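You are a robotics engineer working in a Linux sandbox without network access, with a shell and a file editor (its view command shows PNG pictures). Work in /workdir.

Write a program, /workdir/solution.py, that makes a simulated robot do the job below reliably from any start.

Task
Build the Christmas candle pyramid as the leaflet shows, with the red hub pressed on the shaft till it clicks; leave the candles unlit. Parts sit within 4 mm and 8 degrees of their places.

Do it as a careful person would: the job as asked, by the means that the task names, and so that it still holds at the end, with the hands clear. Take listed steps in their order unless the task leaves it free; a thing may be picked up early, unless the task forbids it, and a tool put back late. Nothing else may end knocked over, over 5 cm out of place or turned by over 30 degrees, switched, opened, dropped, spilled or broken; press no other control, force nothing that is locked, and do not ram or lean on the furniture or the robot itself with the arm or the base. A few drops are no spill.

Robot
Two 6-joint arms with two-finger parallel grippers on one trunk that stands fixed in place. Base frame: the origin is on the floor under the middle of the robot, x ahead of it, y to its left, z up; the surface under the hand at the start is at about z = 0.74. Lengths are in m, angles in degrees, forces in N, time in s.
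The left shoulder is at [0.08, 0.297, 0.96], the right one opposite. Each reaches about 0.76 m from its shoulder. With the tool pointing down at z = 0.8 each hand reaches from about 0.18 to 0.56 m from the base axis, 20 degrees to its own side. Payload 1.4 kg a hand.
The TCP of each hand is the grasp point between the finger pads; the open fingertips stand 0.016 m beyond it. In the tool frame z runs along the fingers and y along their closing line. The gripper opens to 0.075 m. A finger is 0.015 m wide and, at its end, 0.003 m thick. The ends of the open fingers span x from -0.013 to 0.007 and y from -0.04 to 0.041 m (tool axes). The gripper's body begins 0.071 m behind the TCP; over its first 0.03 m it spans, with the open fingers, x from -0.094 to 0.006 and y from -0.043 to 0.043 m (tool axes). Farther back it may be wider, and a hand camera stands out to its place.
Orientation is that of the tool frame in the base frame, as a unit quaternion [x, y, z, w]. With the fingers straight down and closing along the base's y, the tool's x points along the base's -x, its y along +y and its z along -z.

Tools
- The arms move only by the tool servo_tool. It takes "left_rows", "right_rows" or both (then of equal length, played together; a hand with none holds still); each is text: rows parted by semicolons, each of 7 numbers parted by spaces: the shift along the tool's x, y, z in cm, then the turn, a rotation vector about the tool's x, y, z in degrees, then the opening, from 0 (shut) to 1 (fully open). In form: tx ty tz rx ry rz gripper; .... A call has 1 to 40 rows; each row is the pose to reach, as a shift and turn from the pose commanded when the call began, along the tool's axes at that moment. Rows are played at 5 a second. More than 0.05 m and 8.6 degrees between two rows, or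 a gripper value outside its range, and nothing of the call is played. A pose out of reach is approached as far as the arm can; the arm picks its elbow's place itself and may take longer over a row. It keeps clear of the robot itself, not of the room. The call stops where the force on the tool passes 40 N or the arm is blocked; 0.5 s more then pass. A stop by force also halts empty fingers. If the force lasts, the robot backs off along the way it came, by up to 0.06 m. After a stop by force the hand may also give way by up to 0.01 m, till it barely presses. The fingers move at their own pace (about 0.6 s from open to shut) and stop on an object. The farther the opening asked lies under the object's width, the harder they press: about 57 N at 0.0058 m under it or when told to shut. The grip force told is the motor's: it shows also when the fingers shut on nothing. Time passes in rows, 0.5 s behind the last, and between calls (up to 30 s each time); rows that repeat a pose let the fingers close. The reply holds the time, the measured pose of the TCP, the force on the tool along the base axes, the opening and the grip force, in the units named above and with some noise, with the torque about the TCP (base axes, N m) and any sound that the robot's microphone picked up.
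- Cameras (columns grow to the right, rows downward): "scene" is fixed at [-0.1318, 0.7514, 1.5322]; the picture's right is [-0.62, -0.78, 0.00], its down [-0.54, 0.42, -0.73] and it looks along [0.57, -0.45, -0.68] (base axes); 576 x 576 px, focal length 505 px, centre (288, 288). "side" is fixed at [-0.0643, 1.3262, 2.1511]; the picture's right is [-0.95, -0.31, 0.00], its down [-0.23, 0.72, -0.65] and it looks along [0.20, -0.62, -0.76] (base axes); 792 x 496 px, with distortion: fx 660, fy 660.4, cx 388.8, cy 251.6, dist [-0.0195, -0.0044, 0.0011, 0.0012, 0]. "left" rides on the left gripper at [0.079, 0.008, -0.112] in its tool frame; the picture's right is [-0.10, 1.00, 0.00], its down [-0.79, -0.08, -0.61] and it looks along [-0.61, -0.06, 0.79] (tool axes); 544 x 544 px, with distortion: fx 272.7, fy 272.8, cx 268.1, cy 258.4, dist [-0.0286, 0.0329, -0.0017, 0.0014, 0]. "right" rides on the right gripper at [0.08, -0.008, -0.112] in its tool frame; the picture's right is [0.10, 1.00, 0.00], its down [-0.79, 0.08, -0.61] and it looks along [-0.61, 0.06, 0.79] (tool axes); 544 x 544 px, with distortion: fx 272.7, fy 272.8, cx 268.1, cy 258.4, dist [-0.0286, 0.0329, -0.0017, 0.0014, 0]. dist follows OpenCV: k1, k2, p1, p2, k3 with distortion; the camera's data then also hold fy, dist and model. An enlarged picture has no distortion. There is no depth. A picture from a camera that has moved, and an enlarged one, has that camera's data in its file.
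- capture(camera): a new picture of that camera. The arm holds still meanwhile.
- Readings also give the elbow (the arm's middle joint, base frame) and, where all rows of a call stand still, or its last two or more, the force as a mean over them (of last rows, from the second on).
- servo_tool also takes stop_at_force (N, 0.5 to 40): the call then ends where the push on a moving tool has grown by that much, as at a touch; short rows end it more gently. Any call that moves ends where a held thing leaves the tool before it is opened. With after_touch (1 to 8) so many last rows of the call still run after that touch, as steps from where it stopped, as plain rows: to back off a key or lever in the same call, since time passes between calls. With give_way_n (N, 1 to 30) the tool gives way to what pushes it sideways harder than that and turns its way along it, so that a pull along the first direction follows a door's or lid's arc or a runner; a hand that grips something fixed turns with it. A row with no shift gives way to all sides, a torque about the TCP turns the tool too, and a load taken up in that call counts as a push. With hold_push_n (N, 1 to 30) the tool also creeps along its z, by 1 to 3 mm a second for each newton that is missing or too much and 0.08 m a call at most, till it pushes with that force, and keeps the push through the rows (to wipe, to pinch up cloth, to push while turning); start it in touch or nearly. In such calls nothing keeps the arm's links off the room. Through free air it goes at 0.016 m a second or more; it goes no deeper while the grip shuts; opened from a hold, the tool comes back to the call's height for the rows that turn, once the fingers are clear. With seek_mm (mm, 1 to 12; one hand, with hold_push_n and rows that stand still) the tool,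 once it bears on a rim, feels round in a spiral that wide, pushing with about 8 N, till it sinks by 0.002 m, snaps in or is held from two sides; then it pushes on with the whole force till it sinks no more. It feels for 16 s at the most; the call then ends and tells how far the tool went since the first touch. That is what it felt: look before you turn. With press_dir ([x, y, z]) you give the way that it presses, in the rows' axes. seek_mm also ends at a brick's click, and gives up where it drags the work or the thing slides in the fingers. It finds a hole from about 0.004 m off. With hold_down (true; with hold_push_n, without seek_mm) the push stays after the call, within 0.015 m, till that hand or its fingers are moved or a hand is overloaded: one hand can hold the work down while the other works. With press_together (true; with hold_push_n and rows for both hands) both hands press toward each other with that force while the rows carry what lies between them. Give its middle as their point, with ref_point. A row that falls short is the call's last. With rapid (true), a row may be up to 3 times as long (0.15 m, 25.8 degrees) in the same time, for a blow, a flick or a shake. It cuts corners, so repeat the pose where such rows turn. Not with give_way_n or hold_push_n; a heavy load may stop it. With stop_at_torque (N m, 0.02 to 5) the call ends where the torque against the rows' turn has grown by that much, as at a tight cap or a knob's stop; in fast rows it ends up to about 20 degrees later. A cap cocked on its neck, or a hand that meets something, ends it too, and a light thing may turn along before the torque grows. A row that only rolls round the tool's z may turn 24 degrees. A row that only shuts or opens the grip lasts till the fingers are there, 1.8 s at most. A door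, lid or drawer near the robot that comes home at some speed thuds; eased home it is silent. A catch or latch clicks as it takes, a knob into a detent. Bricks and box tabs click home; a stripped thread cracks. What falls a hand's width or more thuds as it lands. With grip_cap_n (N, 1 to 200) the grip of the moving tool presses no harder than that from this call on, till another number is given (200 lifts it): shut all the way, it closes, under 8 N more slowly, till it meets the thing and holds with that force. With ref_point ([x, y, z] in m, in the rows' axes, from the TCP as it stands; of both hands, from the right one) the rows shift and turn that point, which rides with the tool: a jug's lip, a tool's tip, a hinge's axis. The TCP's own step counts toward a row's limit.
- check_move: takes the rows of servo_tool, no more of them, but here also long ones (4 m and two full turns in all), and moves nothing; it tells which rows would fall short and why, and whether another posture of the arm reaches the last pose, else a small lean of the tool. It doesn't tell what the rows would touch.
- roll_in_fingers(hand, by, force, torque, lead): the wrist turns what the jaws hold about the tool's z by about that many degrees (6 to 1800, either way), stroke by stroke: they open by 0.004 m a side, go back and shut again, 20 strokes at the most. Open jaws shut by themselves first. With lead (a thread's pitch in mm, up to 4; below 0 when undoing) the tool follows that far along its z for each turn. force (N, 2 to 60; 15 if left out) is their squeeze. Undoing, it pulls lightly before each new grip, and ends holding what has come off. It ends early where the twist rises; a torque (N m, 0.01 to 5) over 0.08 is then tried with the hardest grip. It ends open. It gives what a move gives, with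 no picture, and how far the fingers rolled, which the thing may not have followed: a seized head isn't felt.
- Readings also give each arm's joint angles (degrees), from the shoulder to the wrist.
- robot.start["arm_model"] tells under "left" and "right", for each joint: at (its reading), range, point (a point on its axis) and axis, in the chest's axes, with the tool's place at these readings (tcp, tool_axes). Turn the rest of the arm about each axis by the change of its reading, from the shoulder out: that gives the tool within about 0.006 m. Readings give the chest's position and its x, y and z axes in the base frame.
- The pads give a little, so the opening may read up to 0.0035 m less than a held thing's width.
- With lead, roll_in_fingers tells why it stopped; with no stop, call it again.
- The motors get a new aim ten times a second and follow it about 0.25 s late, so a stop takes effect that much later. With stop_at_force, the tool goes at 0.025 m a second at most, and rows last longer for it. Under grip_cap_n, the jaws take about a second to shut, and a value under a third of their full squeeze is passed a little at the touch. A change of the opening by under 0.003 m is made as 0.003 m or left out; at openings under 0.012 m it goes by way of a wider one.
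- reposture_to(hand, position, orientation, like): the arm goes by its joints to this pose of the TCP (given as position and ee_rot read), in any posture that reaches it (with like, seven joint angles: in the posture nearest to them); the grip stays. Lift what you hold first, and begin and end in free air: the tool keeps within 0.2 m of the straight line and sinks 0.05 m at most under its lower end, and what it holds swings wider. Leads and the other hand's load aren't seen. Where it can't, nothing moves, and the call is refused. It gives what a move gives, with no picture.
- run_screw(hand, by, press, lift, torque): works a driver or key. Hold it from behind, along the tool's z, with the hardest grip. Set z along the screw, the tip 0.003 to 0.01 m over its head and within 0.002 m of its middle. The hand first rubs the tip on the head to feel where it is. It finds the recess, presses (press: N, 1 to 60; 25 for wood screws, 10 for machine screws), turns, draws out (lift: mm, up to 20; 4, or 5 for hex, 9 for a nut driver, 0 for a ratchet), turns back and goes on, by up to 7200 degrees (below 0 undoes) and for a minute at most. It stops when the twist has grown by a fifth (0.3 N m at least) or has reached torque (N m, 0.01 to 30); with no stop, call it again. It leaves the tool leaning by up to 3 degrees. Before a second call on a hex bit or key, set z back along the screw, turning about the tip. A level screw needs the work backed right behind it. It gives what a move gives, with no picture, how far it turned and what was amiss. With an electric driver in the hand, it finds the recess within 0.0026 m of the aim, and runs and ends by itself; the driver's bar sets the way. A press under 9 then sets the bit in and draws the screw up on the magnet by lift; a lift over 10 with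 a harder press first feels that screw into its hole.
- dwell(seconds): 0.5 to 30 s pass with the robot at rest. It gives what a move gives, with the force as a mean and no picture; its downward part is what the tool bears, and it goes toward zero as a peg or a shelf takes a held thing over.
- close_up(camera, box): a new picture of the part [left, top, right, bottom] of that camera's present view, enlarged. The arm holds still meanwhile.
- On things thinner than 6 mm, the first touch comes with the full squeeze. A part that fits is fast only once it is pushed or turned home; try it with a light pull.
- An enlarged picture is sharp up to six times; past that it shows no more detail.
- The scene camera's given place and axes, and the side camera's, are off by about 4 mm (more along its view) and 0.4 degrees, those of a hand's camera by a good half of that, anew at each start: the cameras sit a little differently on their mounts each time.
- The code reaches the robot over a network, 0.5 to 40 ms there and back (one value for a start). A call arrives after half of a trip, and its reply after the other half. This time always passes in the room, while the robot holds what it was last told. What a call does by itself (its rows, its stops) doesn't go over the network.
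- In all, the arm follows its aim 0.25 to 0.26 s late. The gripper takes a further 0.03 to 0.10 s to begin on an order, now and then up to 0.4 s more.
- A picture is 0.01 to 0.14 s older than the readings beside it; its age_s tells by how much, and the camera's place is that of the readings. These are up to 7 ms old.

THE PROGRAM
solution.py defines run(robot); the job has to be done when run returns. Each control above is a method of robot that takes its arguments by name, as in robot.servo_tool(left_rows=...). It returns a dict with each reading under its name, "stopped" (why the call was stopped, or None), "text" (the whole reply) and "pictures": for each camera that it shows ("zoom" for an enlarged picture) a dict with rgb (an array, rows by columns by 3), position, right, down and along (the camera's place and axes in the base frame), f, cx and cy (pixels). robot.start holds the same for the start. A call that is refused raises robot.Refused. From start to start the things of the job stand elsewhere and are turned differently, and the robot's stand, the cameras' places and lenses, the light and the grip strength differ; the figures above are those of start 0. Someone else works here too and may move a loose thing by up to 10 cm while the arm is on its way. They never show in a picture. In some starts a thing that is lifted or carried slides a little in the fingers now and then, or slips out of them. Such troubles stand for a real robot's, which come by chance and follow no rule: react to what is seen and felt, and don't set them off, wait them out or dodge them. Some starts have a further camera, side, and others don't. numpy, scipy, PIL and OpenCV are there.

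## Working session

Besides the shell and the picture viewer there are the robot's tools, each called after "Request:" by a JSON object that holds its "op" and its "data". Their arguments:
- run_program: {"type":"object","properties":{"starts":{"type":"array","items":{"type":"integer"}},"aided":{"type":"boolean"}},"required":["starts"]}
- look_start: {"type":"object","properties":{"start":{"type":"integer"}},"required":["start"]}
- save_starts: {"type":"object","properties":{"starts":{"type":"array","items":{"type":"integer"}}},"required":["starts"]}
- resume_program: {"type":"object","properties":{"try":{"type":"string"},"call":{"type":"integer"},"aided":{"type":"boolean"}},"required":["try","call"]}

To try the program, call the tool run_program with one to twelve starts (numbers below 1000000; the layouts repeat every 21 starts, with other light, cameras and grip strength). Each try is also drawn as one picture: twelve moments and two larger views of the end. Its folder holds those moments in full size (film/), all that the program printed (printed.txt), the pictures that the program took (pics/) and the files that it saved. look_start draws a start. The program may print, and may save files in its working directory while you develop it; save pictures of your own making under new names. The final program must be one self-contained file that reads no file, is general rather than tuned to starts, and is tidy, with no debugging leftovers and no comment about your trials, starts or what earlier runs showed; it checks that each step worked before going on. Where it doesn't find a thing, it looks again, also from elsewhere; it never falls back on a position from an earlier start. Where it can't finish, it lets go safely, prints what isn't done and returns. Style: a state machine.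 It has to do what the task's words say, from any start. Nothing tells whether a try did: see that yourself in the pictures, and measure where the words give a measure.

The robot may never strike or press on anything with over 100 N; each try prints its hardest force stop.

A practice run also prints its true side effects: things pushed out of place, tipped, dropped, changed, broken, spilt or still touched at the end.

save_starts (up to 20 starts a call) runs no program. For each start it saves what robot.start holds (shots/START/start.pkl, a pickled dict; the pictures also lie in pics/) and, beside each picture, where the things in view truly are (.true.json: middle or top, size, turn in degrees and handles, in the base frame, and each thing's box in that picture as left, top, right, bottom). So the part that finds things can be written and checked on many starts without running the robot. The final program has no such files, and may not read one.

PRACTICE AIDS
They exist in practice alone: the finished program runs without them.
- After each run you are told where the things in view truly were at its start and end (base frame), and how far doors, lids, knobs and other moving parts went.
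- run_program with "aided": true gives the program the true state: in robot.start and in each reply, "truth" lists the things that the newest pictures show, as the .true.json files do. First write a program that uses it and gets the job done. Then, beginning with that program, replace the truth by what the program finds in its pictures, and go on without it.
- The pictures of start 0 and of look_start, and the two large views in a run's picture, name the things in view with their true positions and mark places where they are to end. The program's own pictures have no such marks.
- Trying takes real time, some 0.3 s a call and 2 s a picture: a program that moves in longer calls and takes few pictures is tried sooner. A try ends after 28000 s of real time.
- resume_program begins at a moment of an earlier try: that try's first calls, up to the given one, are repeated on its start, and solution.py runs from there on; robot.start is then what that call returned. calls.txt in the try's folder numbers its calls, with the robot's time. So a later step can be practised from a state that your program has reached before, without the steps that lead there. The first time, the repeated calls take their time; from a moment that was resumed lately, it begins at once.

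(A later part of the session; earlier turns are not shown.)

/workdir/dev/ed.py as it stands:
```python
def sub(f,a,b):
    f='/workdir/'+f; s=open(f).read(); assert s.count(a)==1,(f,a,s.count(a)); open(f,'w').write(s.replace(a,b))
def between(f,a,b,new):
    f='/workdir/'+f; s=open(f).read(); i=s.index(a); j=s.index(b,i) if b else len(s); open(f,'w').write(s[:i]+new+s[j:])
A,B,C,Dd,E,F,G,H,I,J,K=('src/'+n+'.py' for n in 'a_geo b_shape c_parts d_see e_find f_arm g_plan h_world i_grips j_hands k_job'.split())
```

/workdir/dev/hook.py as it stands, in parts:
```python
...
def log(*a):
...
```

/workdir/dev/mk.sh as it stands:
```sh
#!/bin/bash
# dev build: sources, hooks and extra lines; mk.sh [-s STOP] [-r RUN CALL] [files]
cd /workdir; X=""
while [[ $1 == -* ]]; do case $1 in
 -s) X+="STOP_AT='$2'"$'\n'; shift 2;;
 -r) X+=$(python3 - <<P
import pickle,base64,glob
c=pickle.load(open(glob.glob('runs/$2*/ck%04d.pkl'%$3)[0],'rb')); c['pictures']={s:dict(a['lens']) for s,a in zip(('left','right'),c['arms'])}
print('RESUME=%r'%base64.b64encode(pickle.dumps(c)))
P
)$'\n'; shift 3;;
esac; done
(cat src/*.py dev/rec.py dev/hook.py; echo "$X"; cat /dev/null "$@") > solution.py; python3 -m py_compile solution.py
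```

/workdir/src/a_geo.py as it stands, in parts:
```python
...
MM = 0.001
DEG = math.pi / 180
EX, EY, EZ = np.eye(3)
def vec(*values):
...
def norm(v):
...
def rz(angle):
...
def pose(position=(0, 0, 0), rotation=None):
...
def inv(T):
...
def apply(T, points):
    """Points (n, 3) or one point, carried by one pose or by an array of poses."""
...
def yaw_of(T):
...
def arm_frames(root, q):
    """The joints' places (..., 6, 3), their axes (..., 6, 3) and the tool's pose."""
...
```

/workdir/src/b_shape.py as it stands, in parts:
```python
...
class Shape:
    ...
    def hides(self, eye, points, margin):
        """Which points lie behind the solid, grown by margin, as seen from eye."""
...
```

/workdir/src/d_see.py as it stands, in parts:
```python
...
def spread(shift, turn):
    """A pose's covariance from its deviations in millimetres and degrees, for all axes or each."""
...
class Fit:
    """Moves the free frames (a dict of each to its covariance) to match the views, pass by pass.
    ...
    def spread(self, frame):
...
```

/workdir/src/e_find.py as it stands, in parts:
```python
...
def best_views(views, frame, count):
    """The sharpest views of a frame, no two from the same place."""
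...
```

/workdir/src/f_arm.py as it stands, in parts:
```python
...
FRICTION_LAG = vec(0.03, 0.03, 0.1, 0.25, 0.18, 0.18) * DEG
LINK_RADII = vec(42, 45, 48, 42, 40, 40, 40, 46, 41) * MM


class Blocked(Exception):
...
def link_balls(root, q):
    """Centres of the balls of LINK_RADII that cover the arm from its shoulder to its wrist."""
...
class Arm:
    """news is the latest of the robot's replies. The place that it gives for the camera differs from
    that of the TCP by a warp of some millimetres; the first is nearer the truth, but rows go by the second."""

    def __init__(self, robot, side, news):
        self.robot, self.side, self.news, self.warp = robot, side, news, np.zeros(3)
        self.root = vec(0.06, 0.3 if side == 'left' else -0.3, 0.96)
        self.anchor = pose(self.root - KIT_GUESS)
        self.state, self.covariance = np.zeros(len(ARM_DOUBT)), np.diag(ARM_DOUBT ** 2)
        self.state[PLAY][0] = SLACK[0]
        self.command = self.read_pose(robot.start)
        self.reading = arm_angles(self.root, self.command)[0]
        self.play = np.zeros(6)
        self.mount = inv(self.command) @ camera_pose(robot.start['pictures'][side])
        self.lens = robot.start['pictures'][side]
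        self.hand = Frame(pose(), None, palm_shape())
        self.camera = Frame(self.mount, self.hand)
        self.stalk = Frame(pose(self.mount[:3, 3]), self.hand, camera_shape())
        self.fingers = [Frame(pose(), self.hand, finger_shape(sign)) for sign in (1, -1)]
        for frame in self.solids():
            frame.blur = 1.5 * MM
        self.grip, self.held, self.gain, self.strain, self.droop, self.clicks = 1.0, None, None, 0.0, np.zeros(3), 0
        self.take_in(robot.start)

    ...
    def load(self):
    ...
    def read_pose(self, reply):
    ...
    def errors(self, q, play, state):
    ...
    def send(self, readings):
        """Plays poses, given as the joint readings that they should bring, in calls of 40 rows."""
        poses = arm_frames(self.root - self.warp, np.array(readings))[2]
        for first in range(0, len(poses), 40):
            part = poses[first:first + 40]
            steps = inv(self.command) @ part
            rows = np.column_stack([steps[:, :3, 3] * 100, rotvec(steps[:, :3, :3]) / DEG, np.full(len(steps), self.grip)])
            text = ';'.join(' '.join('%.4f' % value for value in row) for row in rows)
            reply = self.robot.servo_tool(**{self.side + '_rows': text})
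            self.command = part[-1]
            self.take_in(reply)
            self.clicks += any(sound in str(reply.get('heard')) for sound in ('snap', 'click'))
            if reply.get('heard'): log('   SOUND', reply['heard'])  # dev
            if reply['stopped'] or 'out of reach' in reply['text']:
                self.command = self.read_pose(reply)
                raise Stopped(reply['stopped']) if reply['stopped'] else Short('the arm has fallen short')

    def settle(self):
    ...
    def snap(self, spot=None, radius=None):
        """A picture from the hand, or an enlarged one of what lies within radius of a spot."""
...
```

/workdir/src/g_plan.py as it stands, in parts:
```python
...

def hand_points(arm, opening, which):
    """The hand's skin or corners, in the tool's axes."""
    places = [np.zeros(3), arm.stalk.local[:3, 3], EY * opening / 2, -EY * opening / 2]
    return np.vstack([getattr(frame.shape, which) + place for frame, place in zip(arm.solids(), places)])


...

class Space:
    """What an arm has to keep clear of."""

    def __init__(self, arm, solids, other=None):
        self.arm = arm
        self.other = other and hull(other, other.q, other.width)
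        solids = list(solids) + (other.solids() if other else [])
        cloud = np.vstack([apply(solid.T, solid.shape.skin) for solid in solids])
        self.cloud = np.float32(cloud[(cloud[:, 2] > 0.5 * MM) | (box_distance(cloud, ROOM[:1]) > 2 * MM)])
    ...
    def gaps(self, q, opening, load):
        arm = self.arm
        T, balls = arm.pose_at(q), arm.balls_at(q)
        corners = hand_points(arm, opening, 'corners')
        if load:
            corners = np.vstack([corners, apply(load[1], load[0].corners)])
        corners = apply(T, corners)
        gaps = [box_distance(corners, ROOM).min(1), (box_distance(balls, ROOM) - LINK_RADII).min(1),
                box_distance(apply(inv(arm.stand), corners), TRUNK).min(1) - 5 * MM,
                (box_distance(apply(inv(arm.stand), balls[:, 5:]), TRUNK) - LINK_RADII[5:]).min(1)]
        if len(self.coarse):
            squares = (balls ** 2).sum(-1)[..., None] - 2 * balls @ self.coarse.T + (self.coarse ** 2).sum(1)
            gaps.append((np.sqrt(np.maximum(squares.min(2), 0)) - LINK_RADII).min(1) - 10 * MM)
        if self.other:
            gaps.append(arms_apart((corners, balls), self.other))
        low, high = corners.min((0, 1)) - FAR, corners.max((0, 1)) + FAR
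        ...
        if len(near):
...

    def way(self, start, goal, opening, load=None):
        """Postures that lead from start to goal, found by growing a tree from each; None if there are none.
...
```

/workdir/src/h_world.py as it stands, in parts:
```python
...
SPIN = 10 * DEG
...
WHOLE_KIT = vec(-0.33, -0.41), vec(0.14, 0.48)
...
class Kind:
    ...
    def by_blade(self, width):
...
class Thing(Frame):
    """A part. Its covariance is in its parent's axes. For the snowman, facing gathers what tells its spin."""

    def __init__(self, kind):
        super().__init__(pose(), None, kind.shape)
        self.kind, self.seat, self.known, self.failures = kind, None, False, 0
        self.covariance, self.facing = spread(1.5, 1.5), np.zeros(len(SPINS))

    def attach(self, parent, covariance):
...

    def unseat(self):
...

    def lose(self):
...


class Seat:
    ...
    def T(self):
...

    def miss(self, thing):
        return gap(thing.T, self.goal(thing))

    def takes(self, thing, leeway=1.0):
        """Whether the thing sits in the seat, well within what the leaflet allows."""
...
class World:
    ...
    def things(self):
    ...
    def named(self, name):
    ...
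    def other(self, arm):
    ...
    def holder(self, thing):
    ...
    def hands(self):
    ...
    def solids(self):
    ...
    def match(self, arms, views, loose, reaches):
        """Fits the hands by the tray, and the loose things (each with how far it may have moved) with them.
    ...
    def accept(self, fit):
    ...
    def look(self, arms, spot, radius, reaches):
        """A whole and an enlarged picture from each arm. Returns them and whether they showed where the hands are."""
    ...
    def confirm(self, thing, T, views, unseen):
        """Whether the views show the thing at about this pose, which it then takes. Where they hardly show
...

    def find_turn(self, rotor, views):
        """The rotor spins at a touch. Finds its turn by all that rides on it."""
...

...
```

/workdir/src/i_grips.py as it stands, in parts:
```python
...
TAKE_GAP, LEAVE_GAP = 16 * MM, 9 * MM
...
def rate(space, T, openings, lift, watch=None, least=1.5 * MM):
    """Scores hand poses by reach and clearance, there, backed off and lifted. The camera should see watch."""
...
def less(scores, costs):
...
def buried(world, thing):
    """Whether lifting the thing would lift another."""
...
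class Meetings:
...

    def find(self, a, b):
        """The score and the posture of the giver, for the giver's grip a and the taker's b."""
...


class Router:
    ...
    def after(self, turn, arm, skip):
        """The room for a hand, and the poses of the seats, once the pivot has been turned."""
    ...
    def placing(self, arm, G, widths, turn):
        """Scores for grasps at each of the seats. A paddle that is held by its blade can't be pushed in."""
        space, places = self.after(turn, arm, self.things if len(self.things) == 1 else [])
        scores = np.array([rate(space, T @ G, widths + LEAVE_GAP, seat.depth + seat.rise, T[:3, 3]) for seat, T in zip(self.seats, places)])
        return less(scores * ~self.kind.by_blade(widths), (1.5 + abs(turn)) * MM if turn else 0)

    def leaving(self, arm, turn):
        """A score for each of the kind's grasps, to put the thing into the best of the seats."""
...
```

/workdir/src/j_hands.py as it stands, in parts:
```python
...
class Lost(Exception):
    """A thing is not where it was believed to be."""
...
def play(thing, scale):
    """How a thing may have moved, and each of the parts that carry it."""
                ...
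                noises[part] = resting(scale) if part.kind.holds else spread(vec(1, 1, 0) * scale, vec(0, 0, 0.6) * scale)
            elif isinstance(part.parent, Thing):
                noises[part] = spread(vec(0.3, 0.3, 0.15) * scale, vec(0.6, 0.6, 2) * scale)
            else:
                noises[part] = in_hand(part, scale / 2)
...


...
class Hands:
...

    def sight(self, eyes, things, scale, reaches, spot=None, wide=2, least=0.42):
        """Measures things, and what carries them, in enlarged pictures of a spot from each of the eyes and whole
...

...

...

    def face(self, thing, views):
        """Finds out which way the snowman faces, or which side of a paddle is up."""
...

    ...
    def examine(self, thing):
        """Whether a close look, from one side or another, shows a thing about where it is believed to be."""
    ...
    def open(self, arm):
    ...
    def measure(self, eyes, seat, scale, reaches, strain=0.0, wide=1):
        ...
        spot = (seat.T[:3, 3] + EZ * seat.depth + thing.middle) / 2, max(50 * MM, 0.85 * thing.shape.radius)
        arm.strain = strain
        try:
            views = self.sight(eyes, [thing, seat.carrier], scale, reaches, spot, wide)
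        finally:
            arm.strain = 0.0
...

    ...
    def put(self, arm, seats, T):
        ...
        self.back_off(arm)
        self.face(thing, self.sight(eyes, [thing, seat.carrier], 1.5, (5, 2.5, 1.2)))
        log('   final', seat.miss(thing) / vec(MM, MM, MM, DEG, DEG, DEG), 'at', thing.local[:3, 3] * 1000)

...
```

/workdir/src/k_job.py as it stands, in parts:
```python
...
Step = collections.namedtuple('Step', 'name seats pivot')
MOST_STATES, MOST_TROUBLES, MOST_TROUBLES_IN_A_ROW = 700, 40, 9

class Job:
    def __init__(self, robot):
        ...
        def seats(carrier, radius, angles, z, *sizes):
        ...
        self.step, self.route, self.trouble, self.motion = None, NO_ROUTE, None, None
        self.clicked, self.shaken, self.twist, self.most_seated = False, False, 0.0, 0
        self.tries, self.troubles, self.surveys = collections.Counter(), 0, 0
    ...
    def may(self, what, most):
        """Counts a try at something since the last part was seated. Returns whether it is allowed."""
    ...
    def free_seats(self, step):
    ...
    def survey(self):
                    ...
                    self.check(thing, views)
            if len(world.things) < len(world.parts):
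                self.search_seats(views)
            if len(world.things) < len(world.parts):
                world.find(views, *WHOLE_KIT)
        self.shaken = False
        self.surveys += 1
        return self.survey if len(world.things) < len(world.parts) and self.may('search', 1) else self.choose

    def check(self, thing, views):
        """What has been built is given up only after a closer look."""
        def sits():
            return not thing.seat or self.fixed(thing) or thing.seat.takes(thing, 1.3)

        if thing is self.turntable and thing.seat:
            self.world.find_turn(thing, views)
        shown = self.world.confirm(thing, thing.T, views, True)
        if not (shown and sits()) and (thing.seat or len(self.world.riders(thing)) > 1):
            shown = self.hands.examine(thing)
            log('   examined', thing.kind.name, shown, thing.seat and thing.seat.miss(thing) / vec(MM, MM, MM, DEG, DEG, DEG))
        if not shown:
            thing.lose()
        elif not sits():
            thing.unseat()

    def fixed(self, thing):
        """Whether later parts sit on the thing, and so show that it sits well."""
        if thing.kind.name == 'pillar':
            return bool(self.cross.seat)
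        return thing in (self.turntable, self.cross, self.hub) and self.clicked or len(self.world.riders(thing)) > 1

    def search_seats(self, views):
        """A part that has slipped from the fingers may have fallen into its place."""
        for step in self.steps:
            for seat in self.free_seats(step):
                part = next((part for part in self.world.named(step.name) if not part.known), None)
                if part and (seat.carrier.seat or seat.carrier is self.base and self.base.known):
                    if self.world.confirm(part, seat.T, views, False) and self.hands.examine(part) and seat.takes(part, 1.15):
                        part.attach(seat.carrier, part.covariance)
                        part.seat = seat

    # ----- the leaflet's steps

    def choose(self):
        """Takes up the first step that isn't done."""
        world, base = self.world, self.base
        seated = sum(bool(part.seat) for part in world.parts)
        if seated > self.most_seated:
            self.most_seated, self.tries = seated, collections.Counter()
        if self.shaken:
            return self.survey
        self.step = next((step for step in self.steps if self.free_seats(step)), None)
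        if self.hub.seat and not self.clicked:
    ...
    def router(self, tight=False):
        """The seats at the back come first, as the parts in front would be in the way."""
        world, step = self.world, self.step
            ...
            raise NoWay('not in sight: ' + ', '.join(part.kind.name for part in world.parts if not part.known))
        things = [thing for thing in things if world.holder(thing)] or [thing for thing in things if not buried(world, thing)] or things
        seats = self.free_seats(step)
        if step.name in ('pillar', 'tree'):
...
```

```bash
cd /workdir/dev && cat > e1.py <<'EOF'
from ed import *
# 1: arms apart, in the robot's own readings
between(G,'def hand_points(','class Space:','''def hand_points(arm, opening, which, load=None):
    """The skin or the corners of the hand and its load, in the tool's axes."""
    places = [np.zeros(3), arm.stalk.local[:3, 3], EY * opening / 2, -EY * opening / 2]
    points = [getattr(frame.shape, which) + place for frame, place in zip(arm.solids(), places)]
    return np.vstack(points + ([apply(load[1], getattr(load[0], which))] if load else []))


def hull(arm, q, opening, load=None):
    """The hand's corners, the arm's balls and their radii in some postures, as the robot itself takes them to be."""
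    readings = q - arm.errors(q, 0, arm.state)
    return (apply(arm_frames(arm.root, readings)[2], hand_points(arm, opening, 'corners', load)),
            link_balls(arm.root, readings), LINK_RADII + LINK_MARGINS + arm.shyness)


def arms_apart(a, b):
    """The room between two hulls."""
    def between(points, other):
        return (norm(points[..., None, :] - other[1][..., None, :, :]) - other[2]).min(-1)

    return np.min([(between(a[1], b) - a[2]).min(-1), between(a[0], b).min(-1) - 11 * MM, between(b[0], a).min(-1) - 11 * MM], 0)


''')
sub(G,'''        corners = hand_points(arm, opening, 'corners')
        if load:
            corners = np.vstack([corners, apply(load[1], load[0].corners)])
        corners = apply(T, corners)
''','''        corners = apply(T, hand_points(arm, opening, 'corners', load))
''')
sub(G,'arms_apart((corners, balls), self.other)','arms_apart(hull(arm, q, opening, load), self.other)')
sub(F,'''LINK_RADII = vec(42, 45, 48, 42, 40, 40, 40, 46, 41) * MM
''','''LINK_RADII = vec(42, 45, 48, 42, 40, 40, 40, 46, 41) * MM
LINK_MARGINS = vec(9, 9, 15, 24, 24, 22, 15, 8, 8) * MM
''')
sub(F,'''        self.play = np.zeros(6)
''','''        self.play, self.shyness = np.zeros(6), 0.0
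''')
sub(F,'''                self.command = self.read_pose(reply)
                raise Stopped''','''                self.command = self.read_pose(reply)
                self.shyness += 6 * MM * ('other arm' in reply['text'])
                raise Stopped''')
sub(F,'''that of the TCP by a warp of some millimetres; the first is nearer the truth, but rows go by the second."""''',
'''that of the TCP by a warp of some millimetres; the first is nearer the truth, but rows go by the second.
    Each time that the robot finds it too near the other arm, its shyness grows."""''')
sub(K,'''            self.most_seated, self.tries = seated, collections.Counter()
''','''            self.most_seated, self.tries = seated, collections.Counter()
            for arm in world.arms:
                arm.shyness /= 2
''')
EOF
python3 e1.py; cat hook.py; cat b_shape.py 2>/dev/null; sed -n '/def hides/,/^    def /p' ../src/b_shape.py
```

```text
# ---- dev hooks
import pickle as _pk
_n=[0]
def _state(w):
    ps=w.parts
    return dict(things=[(t.kind.name if t.known else '?',t.T,ps.index(t.parent) if t.parent in ps else ([a.hand for a in w.arms].index(t.parent)-2 if t.parent else None)) for t in ps],
                arms=[dict(T=a.hand.T,cam=a.camera.local,width=a.width,stand=a.stand,state=a.state,cmd=a.aim(),read=a.reading,force=a.force,gain=a.gain) for a in w.arms])
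def overlay(view,frames,solids=None,scale=1,fit=None,size=None):
    if size: scale=size/view.rgb.shape[1]
    im=cv2.resize(view.rgb,None,fx=scale,fy=scale,interpolation=cv2.INTER_CUBIC if scale>=1 else cv2.INTER_AREA)
    for o,sup in zip(fit.outlines,np.split(getattr(fit,'marks',np.zeros(0)),np.cumsum([len(o) for o in fit.outlines])[:-1])):
        if o.view is view:
            px=view.distorted(view.pixels(o.points())[0])*scale
            for p,s in zip(px,sup): cv2.circle(im,tuple(np.int32((p-.5)*16)),10,(0,255,0) if s>.25 else (255,0,255),-1,cv2.LINE_AA,4)
    return im
_match=World.match
def _match2(self,arms,views,loose,reaches):
    before=_state(self); dbt=[a.doubt() for a in arms]; h0=[a.hand.T for a in arms]; l0={t:t.local for t in loose}; cov={self.parts.index(t):t.covariance+c for t,c in loose.items()}
    f=_match(self,arms,views,loose,reaches); _n[0]+=1
    old=[fr.local for fr in f.free]
    for fr,l in zip(f.free,f.poses): fr.local=l
    u=np.r_[[MM]*3,[DEG]*3]; fm=lambda g:' '.join('%5.1f'%v for v in g/u)
    log('     look %d%s tray %.2f/%d'%(_n[0],' WIDE'*(reaches[0]==20),*f.support(self.tray)),' '.join('| %s %s m%.0f'%(a.side[0],fm(gap(h,a.hand.T)),gap(h,a.hand.T)@np.linalg.solve(d,gap(h,a.hand.T))) for a,h,d in zip(arms,h0,dbt)))
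    for t in loose: log('       %-9s %.2f/%-3d %s | sd %s'%(t.kind.name,*f.support(t),fm(gap(l0[t],t.local)),fm(np.sqrt(np.diag(f.spread(t))))))
    arms[0].robot.note('fit',id=_n[0],sides=[a.side for a in arms],pics=[(v.pic,v.side) for v in views],before=before,after=_state(self),loose=cov,reaches=reaches,doubt=dbt)
    cv2.imwrite('look%03d.jpg'%_n[0],np.hstack([overlay(v,None,fit=f) for v in views])[:,:,::-1],[1,80])
    for fr,l in zip(f.free,old): fr.local=l
    return f
World.match=_match2
_snap=Arm.snap
def _snap2(self,*a):
    v=_snap(self,*a); v.pic=self.robot.k; v.side=self.side; return v
Arm.snap=_snap2
_logf=open('dev.txt','w')
def log(*a):
    print(*a,file=_logf); _logf.flush()
np.set_printoptions(precision=2,suppress=True,linewidth=190)
_ARM='warp droop anchor state covariance command reading play mount lens grip gain due width'.split()
def checkpoint(job):
    w=job.world; ps=w.parts; S=[s for st in job.steps for s in st.seats]; fr=ps+[a.hand for a in w.arms]
    return dict(parts=[dict(local=t.local,covariance=t.covariance,known=t.known,facing=t.facing,failures=t.failures,parent=fr.index(t.parent) if t.parent else None,seat=S.index(t.seat) if t.seat else None) for t in ps],
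        arms=[dict({k:({q:v for q,v in a.lens.items() if q!='rgb'} if k=='lens' else getattr(a,k,None)) for k in _ARM},cam=a.camera.local,held=ps.index(a.held) if a.held else None) for a in w.arms],
        job={k:v for k,v in vars(job).items() if isinstance(v,(bool,int,float,np.ndarray,np.bool_,collections.Counter))},n=job.robot.n)
def restore(job,c,reply=None):
    w=job.world; ps=w.parts; S=[s for st in job.steps for s in st.seats]; fr=ps+[a.hand for a in w.arms]
    for t,d in zip(ps,c['parts']):
        vars(t).update(d); t.parent=None if d['parent'] is None else fr[d['parent']]; t.seat=None if d['seat'] is None else S[d['seat']]
    for a,d in zip(w.arms,c['arms']):
        for k in _ARM: setattr(a,k,d.get(k,getattr(a,k,None)))
        a.lens=dict(a.lens,rgb=np.zeros((544,544,3),np.uint8)); a.camera.local=d['cam']; a.stalk.local=pose(d['cam'][:3,3]); a.held=None if d['held'] is None else ps[d['held']]
        a.moved_to(a.reading)
        for finger,sign in zip(a.fingers,(1,-1)): finger.local=pose((0,sign*a.width/2,0))
    vars(job).update(c['job'])
_choose=Job.choose
def choose(self):
    _pk.dump(checkpoint(self),open('ck%04d.pkl'%self.robot.n,'wb'))
    st=next((s for s in self.steps if self.free_seats(s)),None)
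    if st and st.name==STOP_AT: return None
    return _choose(self)
Job.choose=choose
STOP_AT=None; RESUME=None
def run(robot):
    robot=Rec(robot)
    if RESUME:
        import base64; c=_pk.loads(base64.b64decode(RESUME)); robot.start=dict(robot.start,pictures=c['pictures']); robot.n=c['n']
    job=Job(robot)
    if RESUME: restore(job,c)
    try: job.run(job.choose if RESUME else None)
    finally: _pk.dump(checkpoint(job),open('end.pkl','wb'))
    print('seated',sum(t.seat is not None for t in job.world.parts),'troubles',job.troubles,'calls',robot.n)
    def hides(self, eye, points, margin):
        """Which points lie behind the solid, grown by margin, as seen from eye."""
        rays = points - eye
        length = norm(rays)
        rays = rays / length[:, None]
        centres = self.spheres[:, :3] - eye
        along = rays @ centres.T
        reach = self.spheres[:, 3] + max(margin, 0) * 1.7
        i, k = np.nonzero(((centres ** 2).sum(1) - along ** 2 < reach ** 2) & (along - reach < length[:, None]))
        planes = self.planes[k]
        rate = np.einsum('pfd,pd->pf', planes[..., :3], rays[i])
        cross = (planes[..., 3] + margin - planes[..., :3] @ eye) / np.where(np.abs(rate) < 1e-9, 1e-9, rate)
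        enter = np.where(rate <= -1e-9, cross, 0).max(1, initial=0)
        leave = np.where(rate > -1e-9, cross, np.inf).min(1, initial=np.inf)
        hidden = np.zeros(len(points), bool)
        hidden[i[(enter < leave) & (enter < length[i] - 4 * max(margin, 0))]] = True
        return hidden

    def distance(self, points):
```

```bash
cd /workdir && for s in 42 45 48; do echo "--- $s"; awk '/^== /{st=$2" "$4} /^   route paddle/{print st, $0} /^   width/{if(st ~ /take/) w=$0; if (st ~ /take/ && $3>18 && $3!=22 && $3!=24 && $3!=30 && $3!=28 && $3!=27.4) print st,$0} /^!! /{print st, $0}' runs/034_start$s/dev.txt | cut -c1-200 | tail -40; done
```

```text
--- 42
plan 918    route paddle 9.8 [('left', 42, array([33.,  0., 25.]))] turn 0 0.8s
plan 932    route paddle 12.3 [] turn 0 0.0s
plan 958    route paddle 3.1 [('left', 41, array([74., -4., 22.])), ('right', 90, array([36.,  1., 18.]))] turn 0 8.8s
take 958    width 1.0 31.0
take 958 !! trouble Lost('the paddle is not where it was') 
plan 1007    route paddle 2.7 [('left', 30, array([75., -3., 23.])), ('right', 90, array([36.,  1., 18.]))] turn 0 20.0s
take 1007    width 27.3 31.0
plan 1023    route paddle 9.7 [] turn 60 0.1s
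plan 1041    route paddle 11.6 [] turn 0 0.0s
put 1041 !! trouble Lost('the paddle is not where it was') 
plan 1055    route paddle 11.3 [] turn 0 0.0s
put 1055 !! trouble Lost('the paddle is not where it was') 
plan 1137    route paddle 0.0 [('left', 101, array([46., -6., 17.])), ('right', 48, array([ 7.,  0., 25.])), ('left', 60, array([35.,  0., 25.]))] turn 0 11.6s
plan 1195    route paddle 0.0 [] turn 0 10.3s
plan 1195 !! trouble NoWay('no grip brings the paddle to its place') 
plan 1201    route paddle 0.0 [] turn 0 10.1s
plan 1201 !! trouble NoWay('no grip brings the paddle to its place') 
plan 1207    route paddle 7.7 [('left', 90, array([47., -6., 18.])), ('right', 165, array([ 2.,  0., 15.])), ('left', 60, array([35.,  0., 25.]))] turn 0 4.6s
plan 1225    route paddle 9.6 [('right', 165, array([ 3., -0., 15.])), ('left', 60, array([35.,  0., 25.]))] turn 0 0.4s
plan 1243    route paddle 11.6 [] turn 0 0.0s
plan 1269    route paddle 0.0 [] turn 0 0.3s
plan 1269 !! trouble NoWay('no grip brings the paddle to its place') 
plan 1312    route paddle 0.0 [] turn 0 1.0s
plan 1312 !! trouble NoWay('no grip brings the paddle to its place') 
plan 1350    route paddle 0.0 [] turn 0 0.7s
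plan 1350 !! trouble NoWay('no grip brings the paddle to its place') 
plan 1393    route paddle 0.0 [] turn 0 0.7s
plan 1393 !! trouble NoWay('no grip brings the paddle to its place') 
plan 1431    route paddle 0.0 [] turn 0 0.7s
plan 1431 !! trouble NoWay('no grip brings the paddle to its place') 
plan 1474    route paddle 0.0 [] turn 0 0.7s
plan 1474 !! trouble NoWay('no grip brings the paddle to its place') 
plan 1516    route paddle 0.0 [] turn 0 0.6s
plan 1516 !! trouble NoWay('no grip brings the paddle to its place') 
plan 1558    route paddle 0.0 [] turn 0 1.0s
plan 1558 !! trouble NoWay('no grip brings the paddle to its place') 
plan 1596    route paddle 0.0 [] turn 0 0.7s
plan 1596 !! trouble NoWay('no grip brings the paddle to its place') 
plan 1642    route paddle 0.0 [] turn 0 0.7s
plan 1642 !! trouble NoWay('no grip brings the paddle to its place') 
--- 45
take 190    width 16.2 18.000000000000004
take 515    width 26.3 27.400000000000002
put 716 !! trouble Blocked('it does not go in') 
plan 966    route paddle 11.0 [('left', 42, array([33.,  0., 25.]))] turn 0 1.4s
plan 978    route paddle 13.0 [] turn 0 0.0s
plan 1004    route paddle 9.2 [('left', 54, array([32.,  0., 25.]))] turn 0 1.2s
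plan 1016    route paddle 11.1 [] turn 0 0.0s
plan 1045    route paddle 6.8 [('left', 60, array([31.,  0., 25.]))] turn 0 1.1s
plan 1065    route paddle 9.8 [] turn 0 0.0s
plan 1094    route paddle 8.1 [('left', 42, array([33.,  0., 25.]))] turn -90 7.2s
plan 1109    route paddle 10.8 [('left', 42, array([33.,  0., 25.]))] turn 0 0.5s
plan 1130    route paddle 12.8 [] turn 0 0.0s
plan 1148    route paddle 8.5 [('left', 42, array([33.,  0., 25.]))] turn -60 5.4s
plan 1164    route paddle 10.8 [('left', 42, array([33.,  0., 25.]))] turn 0 0.3s
plan 1177    route paddle 12.8 [] turn 0 0.0s
plan 1201    route paddle 3.8 [('left', 40, array([75., -3., 22.])), ('right', 120, array([ 1.,  0., 20.])), ('left', 15, array([30.,  0., 24.]))] turn 90 5.8s
plan 1217    route paddle 3.9 [('left', 40, array([66., -3., 22.])), ('right', 120, array([ 1.,  0., 20.])), ('left', 45, array([33.,  0., 25.]))] turn 0 4.3s
take 1217    width 11.5 31.0
take 1217 !! trouble Lost('the paddle is not where it was') 
plan 1268    route paddle 8.6 [('left', 104, array([43., -6., 17.])), ('right', 120, array([ 1.,  0., 20.])), ('left', 45, array([33.,  0., 25.]))] turn 0 5.4s
plan 1280    route paddle 10.0 [('left', 90, array([42., -6., 18.])), ('right', 120, array([ 1.,  0., 20.])), ('left', 45, array([33.,  0., 25.]))] turn 0 4.6s
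plan 1296    route paddle 12.0 [('right', 120, array([ 1.,  0., 18.])), ('left', 30, array([36.,  0., 19.]))] turn 0 0.2s
plan 1312    route paddle 13.0 [] turn 0 0.0s
--- 48
put 829 !! trouble Lost('the paddle is not where it was') 
plan 907    route paddle 7.6 [('left', 42, array([35.,  0., 19.]))] turn 60 6.9s
steer 907 !! trouble Lost('the paddle is not where it was') 
plan 961    route paddle 7.2 [('left', 42, array([20.,  0., 25.]))] turn 60 10.8s
plan 975    route paddle 10.6 [('left', 42, array([33.,  0., 25.]))] turn 0 0.8s
plan 991    route paddle 12.9 [] turn 0 0.0s
plan 1016    route paddle 9.0 [('left', 49, array([98., -4., 23.])), ('right', 75, array([ 2.,  0., 15.])), ('left', 30, array([32.,  0., 25.]))] turn 0 8.0s
take 1016    width 41.0 43.4
plan 1029    route paddle 10.0 [('left', 49, array([99., -5., 24.])), ('right', 75, array([ 2.,  0., 15.])), ('left', 30, array([32.,  0., 25.]))] turn 0 4.1s
plan 1048    route paddle 12.0 [('right', 75, array([ 2., -0., 17.])), ('left', 30, array([36.,  0., 19.]))] turn 0 0.4s
plan 1064    route paddle 13.0 [] turn 0 0.0s
plan 1090    route paddle 3.2 [('left', 35, array([73., -3., 24.])), ('right', 150, array([ 2.,  0., 16.])), ('left', 42, array([35.,  0., 19.]))] turn 60 4.3s
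plan 1111    route paddle 3.2 [('left', 35, array([73., -3., 24.])), ('right', 150, array([ 2.,  0., 16.])), ('left', 42, array([35.,  0., 19.]))] turn 0 3.8s
take 1111    width 9.0 31.0
take 1111 !! trouble Lost('the paddle is not where it was') 
plan 1169    route paddle 2.3 [('left', 21, array([75., -2., 23.])), ('right', 150, array([ 2.,  0., 16.])), ('left', 42, array([35.,  0., 19.]))] turn 0 8.6s
take 1169    width 29.3 31.0
plan 1190    route paddle 9.8 [] turn -90 0.4s
plan 1226    route paddle 11.2 [] turn -15 0.1s
plan 1250    route paddle 13.0 [] turn 0 0.0s
put 1250 !! trouble Lost('the paddle is not where it was') 
plan 1264    route paddle 11.0 [] turn -15 0.2s
plan 1281    route paddle 12.7 [] turn 0 0.0s
put 1281 !! trouble Blocked('it does not go in') 
plan 1418    route paddle 11.5 [] turn 0 0.0s
put 1418 !! trouble Lost('the paddle is not where it was') 
plan 1495    route paddle 1.9 [('right', 144, array([69.,  2., 12.])), ('left', 60, array([22.,  0., 25.]))] turn 0 2.9s
take 1495    width 0.0 31.0
take 1495 !! trouble Lost('the paddle is not where it was') 
plan 1582    route paddle 2.0 [('right', 144, array([96.,  2., 12.])), ('left', 60, array([22.,  0., 25.]))] turn 0 3.6s
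take 1582    width 41.0 43.4
take 1582 !! trouble Stopped('stopped in row 3 (right hand): the held thing left the tool; the commanded pose is now the measured one') 
plan 1655    route paddle 2.5 [('right', 36, array([96., -2., 24.])), ('left', 48, array([19.,  0., 25.]))] turn 105 8.1s
plan 1668    route paddle 2.5 [('right', 36, array([96., -2., 24.])), ('left', 48, array([19.,  0., 25.]))] turn 0 3.1s
take 1668    width 41.0 43.4
plan 1696    route paddle 7.5 [('right', 37, array([92., -4., 25.])), ('left', 48, array([19.,  0., 25.]))] turn 0 0.3s
hand_over 1696 !! trouble Short('the arm has fallen short') 
plan 1710    route paddle 8.2 [('right', 145, array([94.,  3., 10.])), ('left', 30, array([36.,  0., 19.]))] turn -120 2.7s
plan 1727    route paddle 9.2 [] turn -120 0.1s
plan 1782    route paddle 11.2 [] turn 0 0.0s
```

```bash
cd /workdir/dev && cat > e2.py <<'EOF'
from ed import *
# 2: the clicked hub is fast
sub(H,'''    """A part. Its covariance is in its parent's axes. For the snowman, facing gathers what tells its spin."""''',
'''    """A part. Its covariance is in its parent's axes. For the snowman, facing gathers what tells its spin.
    The hub is fast once it has clicked."""''')
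sub(H,'''self.kind, self.seat, self.known, self.failures = kind, None, False, 0''','''self.kind, self.seat, self.known, self.fast, self.failures = kind, None, False, False, 0''')
sub(J,'''            elif isinstance(part.parent, Thing):
                noises[part] = spread(vec(0.3, 0.3, 0.15) * scale, vec(0.6, 0.6, 2) * scale)
''','''            elif part.fast:
                noises[part] = spread(0.1, 0.1) - part.covariance
            elif isinstance(part.parent, Thing):
                noises[part] = spread(vec(0.3, 0.3, 0.15) * scale, vec(0.6, 0.6, 2) * scale)
''')
between(H,'    def find_turn(','    def find(self','''    def find_turn(self, rotor, hub, views):
        """The rotor spins at a touch. Finds its turn, and that of the hub on it, by all that rides on them."""
        riders, views = self.riders(rotor), best_views(views, rotor, 4)
        free = {part: spread(0.3, (0.1, 0.1, 5)) for part in (rotor, hub) if part in riders}
        start = [part.local for part in free]
        best = 0, start
        for k in range(36):
            for part, local in zip(free, start):
                part.local = local @ pose(rotation=rz(k * SPIN * (part is rotor)))
            fit = Fit(views, riders, [self.tray] + self.things, free, (9, 4, 2.5))
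            share = np.mean([share for share, count in map(fit.support, riders) if count > 20] or [0]) + 0.05 * (k == 0)
            best = max(best, (share, [part.local for part in free]), key=operator.itemgetter(0))
            if k == 0 and share > 0.75:
                break
        for part, local in zip(free, best[1]):
            part.local = local
        log('   rotor', '%.2f' % best[0], [round(yaw_of(inv(a) @ b) / DEG, 1) for a, b in zip(start, best[1])])

''')
between(K,'    def check(self','    def search_seats(','''    def check(self, thing, views):
        """What has been built is given up only after a closer look. While it sits, it stays where it was measured."""
        def sits():
            return not thing.seat or self.fixed(thing) or thing.seat.takes(thing, LOOSELY)

        if thing is self.turntable and thing.seat:
            self.world.find_turn(thing, self.hub, views)
        measured = thing.local
        shown = self.world.confirm(thing, thing.T, views, True)
        if not (shown and sits()) and (thing.seat or len(self.world.riders(thing)) > 1):
            shown = self.hands.examine(thing)
            log('   examined', thing.kind.name, shown, thing.seat and thing.seat.miss(thing) / vec(MM, MM, MM, DEG, DEG, DEG))
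        elif thing.seat:
            thing.local = measured
        if not shown:
            thing.lose()
        elif not sits():
            thing.unseat()

    def fixed(self, thing):
        """Whether later parts sit on the thing, and so show that it sits well."""
        if thing.kind.name == 'pillar':
            return bool(self.cross.seat)
        return thing in (self.turntable, self.cross, self.hub) and self.hub.fast or len(self.world.riders(thing)) > 1

''')
between(K,'    def search_seats(','    # ----- the leaflet','''    def search_seats(self, views):
        """A part that has slipped from the fingers may have fallen into its place."""
        for step in self.steps:
            for seat in self.free_seats(step):
                if not (seat.carrier.seat or seat.carrier is self.base and self.base.known):
                    continue
                loose = [part for part in self.world.named(step.name) if not part.parent]
                part = next((part for part in loose if part.known and seat.takes(part, LOOSELY)), None) or next(
                    (part for part in loose if not part.known), None)
                if part and (part.known or self.world.confirm(part, seat.T, views, False)):
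                    if self.hands.examine(part) and seat.takes(part, 1.15):
                        part.attach(seat.carrier, part.covariance)
                        part.seat = seat

''')
sub(K,'''            if len(world.things) < len(world.parts):
                self.search_seats(views)
            if len(world.things) < len(world.parts):
                world.find(views, *WHOLE_KIT)
''','''            self.search_seats(views)
            if len(world.things) == len(world.parts) and not unchecked:
                break
            world.find(views, *WHOLE_KIT)
''')
sub(K,'''MOST_STATES, MOST''','''LOOSELY = vec(2.3, 2.3, 1.4, 1.8, 1.8, 1.8)
MOST_STATES, MOST''')
s=open('/workdir/'+K).read()
s=s.replace('self.clicked, self.shaken, self.twist, self.most_seated = False, False, 0.0, 0','self.shaken, self.twist, self.most_seated = False, 0.0, 0').replace('self.clicked','self.hub.fast')
open('/workdir/'+K,'w').write(s)
sub(K,'''        if not thing.seat.takes(thing) and not (thing is self.hub and self.hub.fast) and self.may('again', 4):
            thing.unseat()
''','''        if not (thing.fast or thing.seat.takes(thing) or self.hands.examine(thing) and thing.seat.takes(thing, 1.15)) and self.may('again', 4):
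            thing.unseat()
''')
sub(K,'''        """The seats at the back come first, as the parts in front would be in the way."""''','''        """Parts that lie on the base come first, and so do seats at the back, as the parts in front would be in the way."""''')
sub(K,'''        things = [thing for thing in things if world.holder(thing)] or [thing for thing in things if not buried(world, thing)] or things
''','''        things = ([thing for thing in things if world.holder(thing)]
                  or [thing for thing in things if norm((thing.middle - self.base.middle)[:2]) < 100 * MM and thing.failures < 4]
                  or [thing for thing in things if not buried(world, thing)] or things)
''')
# 3, 4: sight
between(J,'    def sight(self','    def face(self','''    def sight(self, eyes, things, scale, reaches, spot=None, wide=2, least=0.42, content=0.62):
        """Measures things, and what carries them, in enlarged pictures of a spot from each of the eyes and whole
        ones from so many of them. Unless it is content with their support, it searches wider.
        Raises Lost for one that has less than the least. A carrier vouches for what is hidden on it."""
        spot = spot or (things[0].middle, things[0].shape.radius * 1.15 + 5 * MM)
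        views = [arm.snap() for arm in eyes[:wide]] + [arm.snap(*spot) for arm in eyes]

        def support(fit, thing):
            share, count = fit.support(thing)
            if count >= 40:
                return share
            return support(fit, thing.parent) if thing.seat else share * (count >= 20) if thing is things[0] else 1

        def attempt(scale, reaches):
            fit = self.world.match(eyes, views, {part: noise for thing in things for part, noise in play(thing, scale).items()}, reaches)
            shares = [support(fit, thing) for thing in things]
            return min(shares), things[np.argmin(shares)], fit

        share, weakest, fit = attempt(scale, reaches)
        if share < content:
            wider = attempt(7, (20, 12, 6, *reaches[-2:]))
            if wider[0] > max(share + 0.12, 0.55):
                share, weakest, fit = wider
        if share < least:
            raise Lost(weakest)
        self.world.accept(fit)
        return views

''')
sub(J,'''        arm.strain = strain
        try:
            views = self.sight(eyes, [thing, seat.carrier], scale, reaches, spot, wide)
''','''        arm.strain, sunk = strain, -seat.miss(thing)[2] < seat.depth - 5 * MM
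        try:
            views = self.sight(eyes, [thing, seat.carrier], scale, reaches, spot, wide, content=0.42 if sunk else 0.62)
''')
sub(J,'''self.sight(eyes, [thing, seat.carrier], 1.5, (5, 2.5, 1.2)))''','''self.sight(eyes, [thing, seat.carrier], 1.5, (5, 2.5, 1.2), content=0.42))''')
# 5: the hand's own camera should see the mouth
sub(I,'''        """Scores for grasps at each of the seats. A paddle that is held by its blade can't be pushed in."""
        space, places = self.after(turn, arm, self.things if len(self.things) == 1 else [])
        scores = np.array([rate(space, T @ G, widths + LEAVE_GAP, seat.depth + seat.rise, T[:3, 3]) for seat, T in zip(self.seats, places)])
        return less(scores * ~self.kind.by_blade(widths), (1.5 + abs(turn)) * MM if turn else 0)
''','''        """Scores for grasps at each of the seats. A paddle that is held by its blade can't be pushed in."""
        space, places = self.after(turn, arm, self.things if len(self.things) == 1 else [])
        scores = np.array([rate(space, T @ G, widths + LEAVE_GAP, seat.depth + seat.rise, T[:3, 3]) for seat, T in zip(self.seats, places)])
        hidden = np.array([seat.hidden(apply(G, arm.camera.local[:3, 3])) for seat in self.seats])
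        return less(scores * ~self.kind.by_blade(widths), (5 * hidden + (1.5 + abs(turn) if turn else 0)) * MM)
''')
sub(H,'''    def miss(self, thing):
''','''    def hidden(self, eyes):
        """From which of some places, in the seat's frame, its carrier hides its mouth."""
        return self.carrier.shape.hides(apply(self.local, EZ * (self.depth + 4 * MM)), apply(self.local, eyes), MM)

    def miss(self, thing):
''')
sub('dev/hook.py','known=t.known,facing','known=t.known,fast=t.fast,facing')
sub('dev/hook.py',"    vars(job).update(c['job'])\n","    vars(job).update(c['job']); job.hub.fast=job.hub.fast or c['job'].get('clicked',False)\n")
EOF
python3 e2.py; cd ..; grep -n "hub.fast" src/k_job.py; dev/mk.sh; cat dev/lm.py | head -30; cat dev/top.py | head -30
```

```text
117:        return thing in (self.turntable, self.cross, self.hub) and self.hub.fast or len(self.world.riders(thing)) > 1
146:        if self.hub.seat and not self.hub.fast:
201:        handles = world.riders(self.hub) if carrier is self.turntable and self.hub.fast else [carrier]
235:        self.hub.fast |= thing is self.hub and arm.clicks > clicks
255:            self.hub.fast = grip.arm.clicks > clicks
256:        self.hub.fast |= self.tries['press'] > 1 and self.hub.seat.miss(self.hub)[2] > -0.7 * MM
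300:        undone += ['pressing the hub'] * (not self.hub.fast)
# lm.py SIZE COLS run:look[.view] ... -> tmp/a.png
import sys,cv2,glob,numpy as np
size=int(sys.argv[1]); cols=int(sys.argv[2]); ims=[]
for arg in sys.argv[3:]:
    if ':' in arg: r,a=arg.split(':'); run='/workdir/runs/'+r
    else: a=arg
    if a[0]=='p':
        ims.append(cv2.imread(glob.glob(f'{run}/pics/{int(a[1:]):03d}_*.png')[0])); continue
    k,*w=a.split('.'); im=cv2.imread(f'{run}/look{int(k):03d}.jpg'); n=im.shape[1]//im.shape[0]
    for i in (map(int,w) if w else range(n)):
        t=im[:,i*im.shape[0]:(i+1)*im.shape[0]].copy(); cv2.putText(t,f'{run.split("start")[1]}:{k}.{i}',(4,20),0,.7,(0,255,255),2); ims.append(t)
ims=[cv2.resize(i,(size,size),interpolation=cv2.INTER_AREA) for i in ims]; ims+=[ims[0]*0]*(-len(ims)%cols)
cv2.imwrite('/workdir/tmp/a.png',np.vstack([np.hstack(ims[k:k+cols]) for k in range(0,len(ims),cols)]))
from dry import *
def top(w,low=(-.28,.05),high=(.15,.45),s=1500,hands=False):
    H_,W_=int((high[0]-low[0])*s),int((high[1]-low[1])*s); im=np.full((H_,W_,3),255,np.uint8)
    P=[];C=[]
    for t in [w.tray]+w.things+(w.hands() if hands else []):
        p=apply(t.T,t.shape.skin); k=np.clip((p[:,2:]+.01)/.05,0,1)
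        c=vec(220,220,220)*(1-k*.8) if t is w.tray else vec(0,0,200)+0*k if t not in w.things else vec(255,200,0)*(1-k)+vec(200,0,0)*k
        P.append(p);C.append(c)
    P,C=np.vstack(P),np.vstack(C)
    for i in np.argsort(P[:,2]): cv2.circle(im,(int((high[1]-P[i,1])*s),int((high[0]-P[i,0])*s)),3,tuple(map(int,C[i])),-1)
    return im
if __name__=='__main__':
    ims=[]
    for k in sys.argv[1:]:
        w=(job_at(surveyed(int(k[1:])),43) if k[0]=='s' else at_end(int(k))).world; im=top(w,s=900); cv2.putText(im,k,(5,20),0,.7,(0,0,0),2); ims.append(im)
    save('../tmp/a.png',grid(ims,4))
```

```bash
cd /workdir/dev && cat > e3.py <<'EOF'
from ed import *
sub(J,'''            elif part.fast:
                noises[part] = spread(0.1, 0.1) - part.covariance
''','')
sub(J,'vec(0.6, 0.6, 2) * scale)','vec(0.6, 0.6, 0 if part.fast else 2) * scale)')
EOF
python3 e3.py; cd ..; dev/mk.sh; grep -h "pressed" runs/034_*/dev.txt; cd dev; export OMP_NUM_THREADS=1 OPENBLAS_NUM_THREADS=1; rm -f ../tmp/a.png; python3 top.py s0 s3 s6 s8 s9 s10 s13 s14 && ls ../tmp/a.png
```

```text
   pressed [-0.06 -0.46 -2.13  0.68 -0.88  0.56] at [  0.36   0.3  167.12] base [ 7.61  2.19 -0.26]
   pressed [ 0.67  0.16 -1.24 -0.3  -1.08  1.88] at [ -0.55  -0.42 166.24] base [ 1.59 -4.97 -0.16]
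   pressed [-0.62  0.16 -2.15  0.04 -1.42  0.32] at [ -0.59  -0.35 167.13] base [-7.14 -5.83 -0.19]
   pressed [-0.16 -0.87 -2.02 -0.27 -0.88 -1.06] at [  0.44   0.77 167.02] base [-3.33  5.7  -0.18]
   pressed [-0.66 -0.85 -1.66 -0.62 -0.47  0.91] at [ -0.93   0.53 166.66] base [ 4.13 -4.68 -0.25]
   pressed [-0.13  0.32 -1.48 -0.58 -0.87  0.55] at [ -0.33   0.13 166.47] base [ 5.93  0.88 -0.15]
   pressed [-0.68 -0.23 -1.45  0.36 -1.2  -0.55] at [  0.72  -0.1  166.45] base [ 4.23 -3.66 -0.24]
   pressed [ 0.15 -0.5  -1.38  0.03 -1.01  0.88] at [  0.01  -0.52 166.38] base [ 7.19  1.88 -0.2 ]
   pressed [-0.18 -1.21 -1.21 -0.5  -0.19  0.62] at [ -0.82  -0.91 166.21] base [ 9.46 -7.26 -0.18]
   pressed [-0.17 -0.39 -1.4  -0.34 -0.56 -0.55] at [ -0.01   0.42 166.4 ] base [ 6.78 -8.83 -0.11]
../tmp/a.png
```

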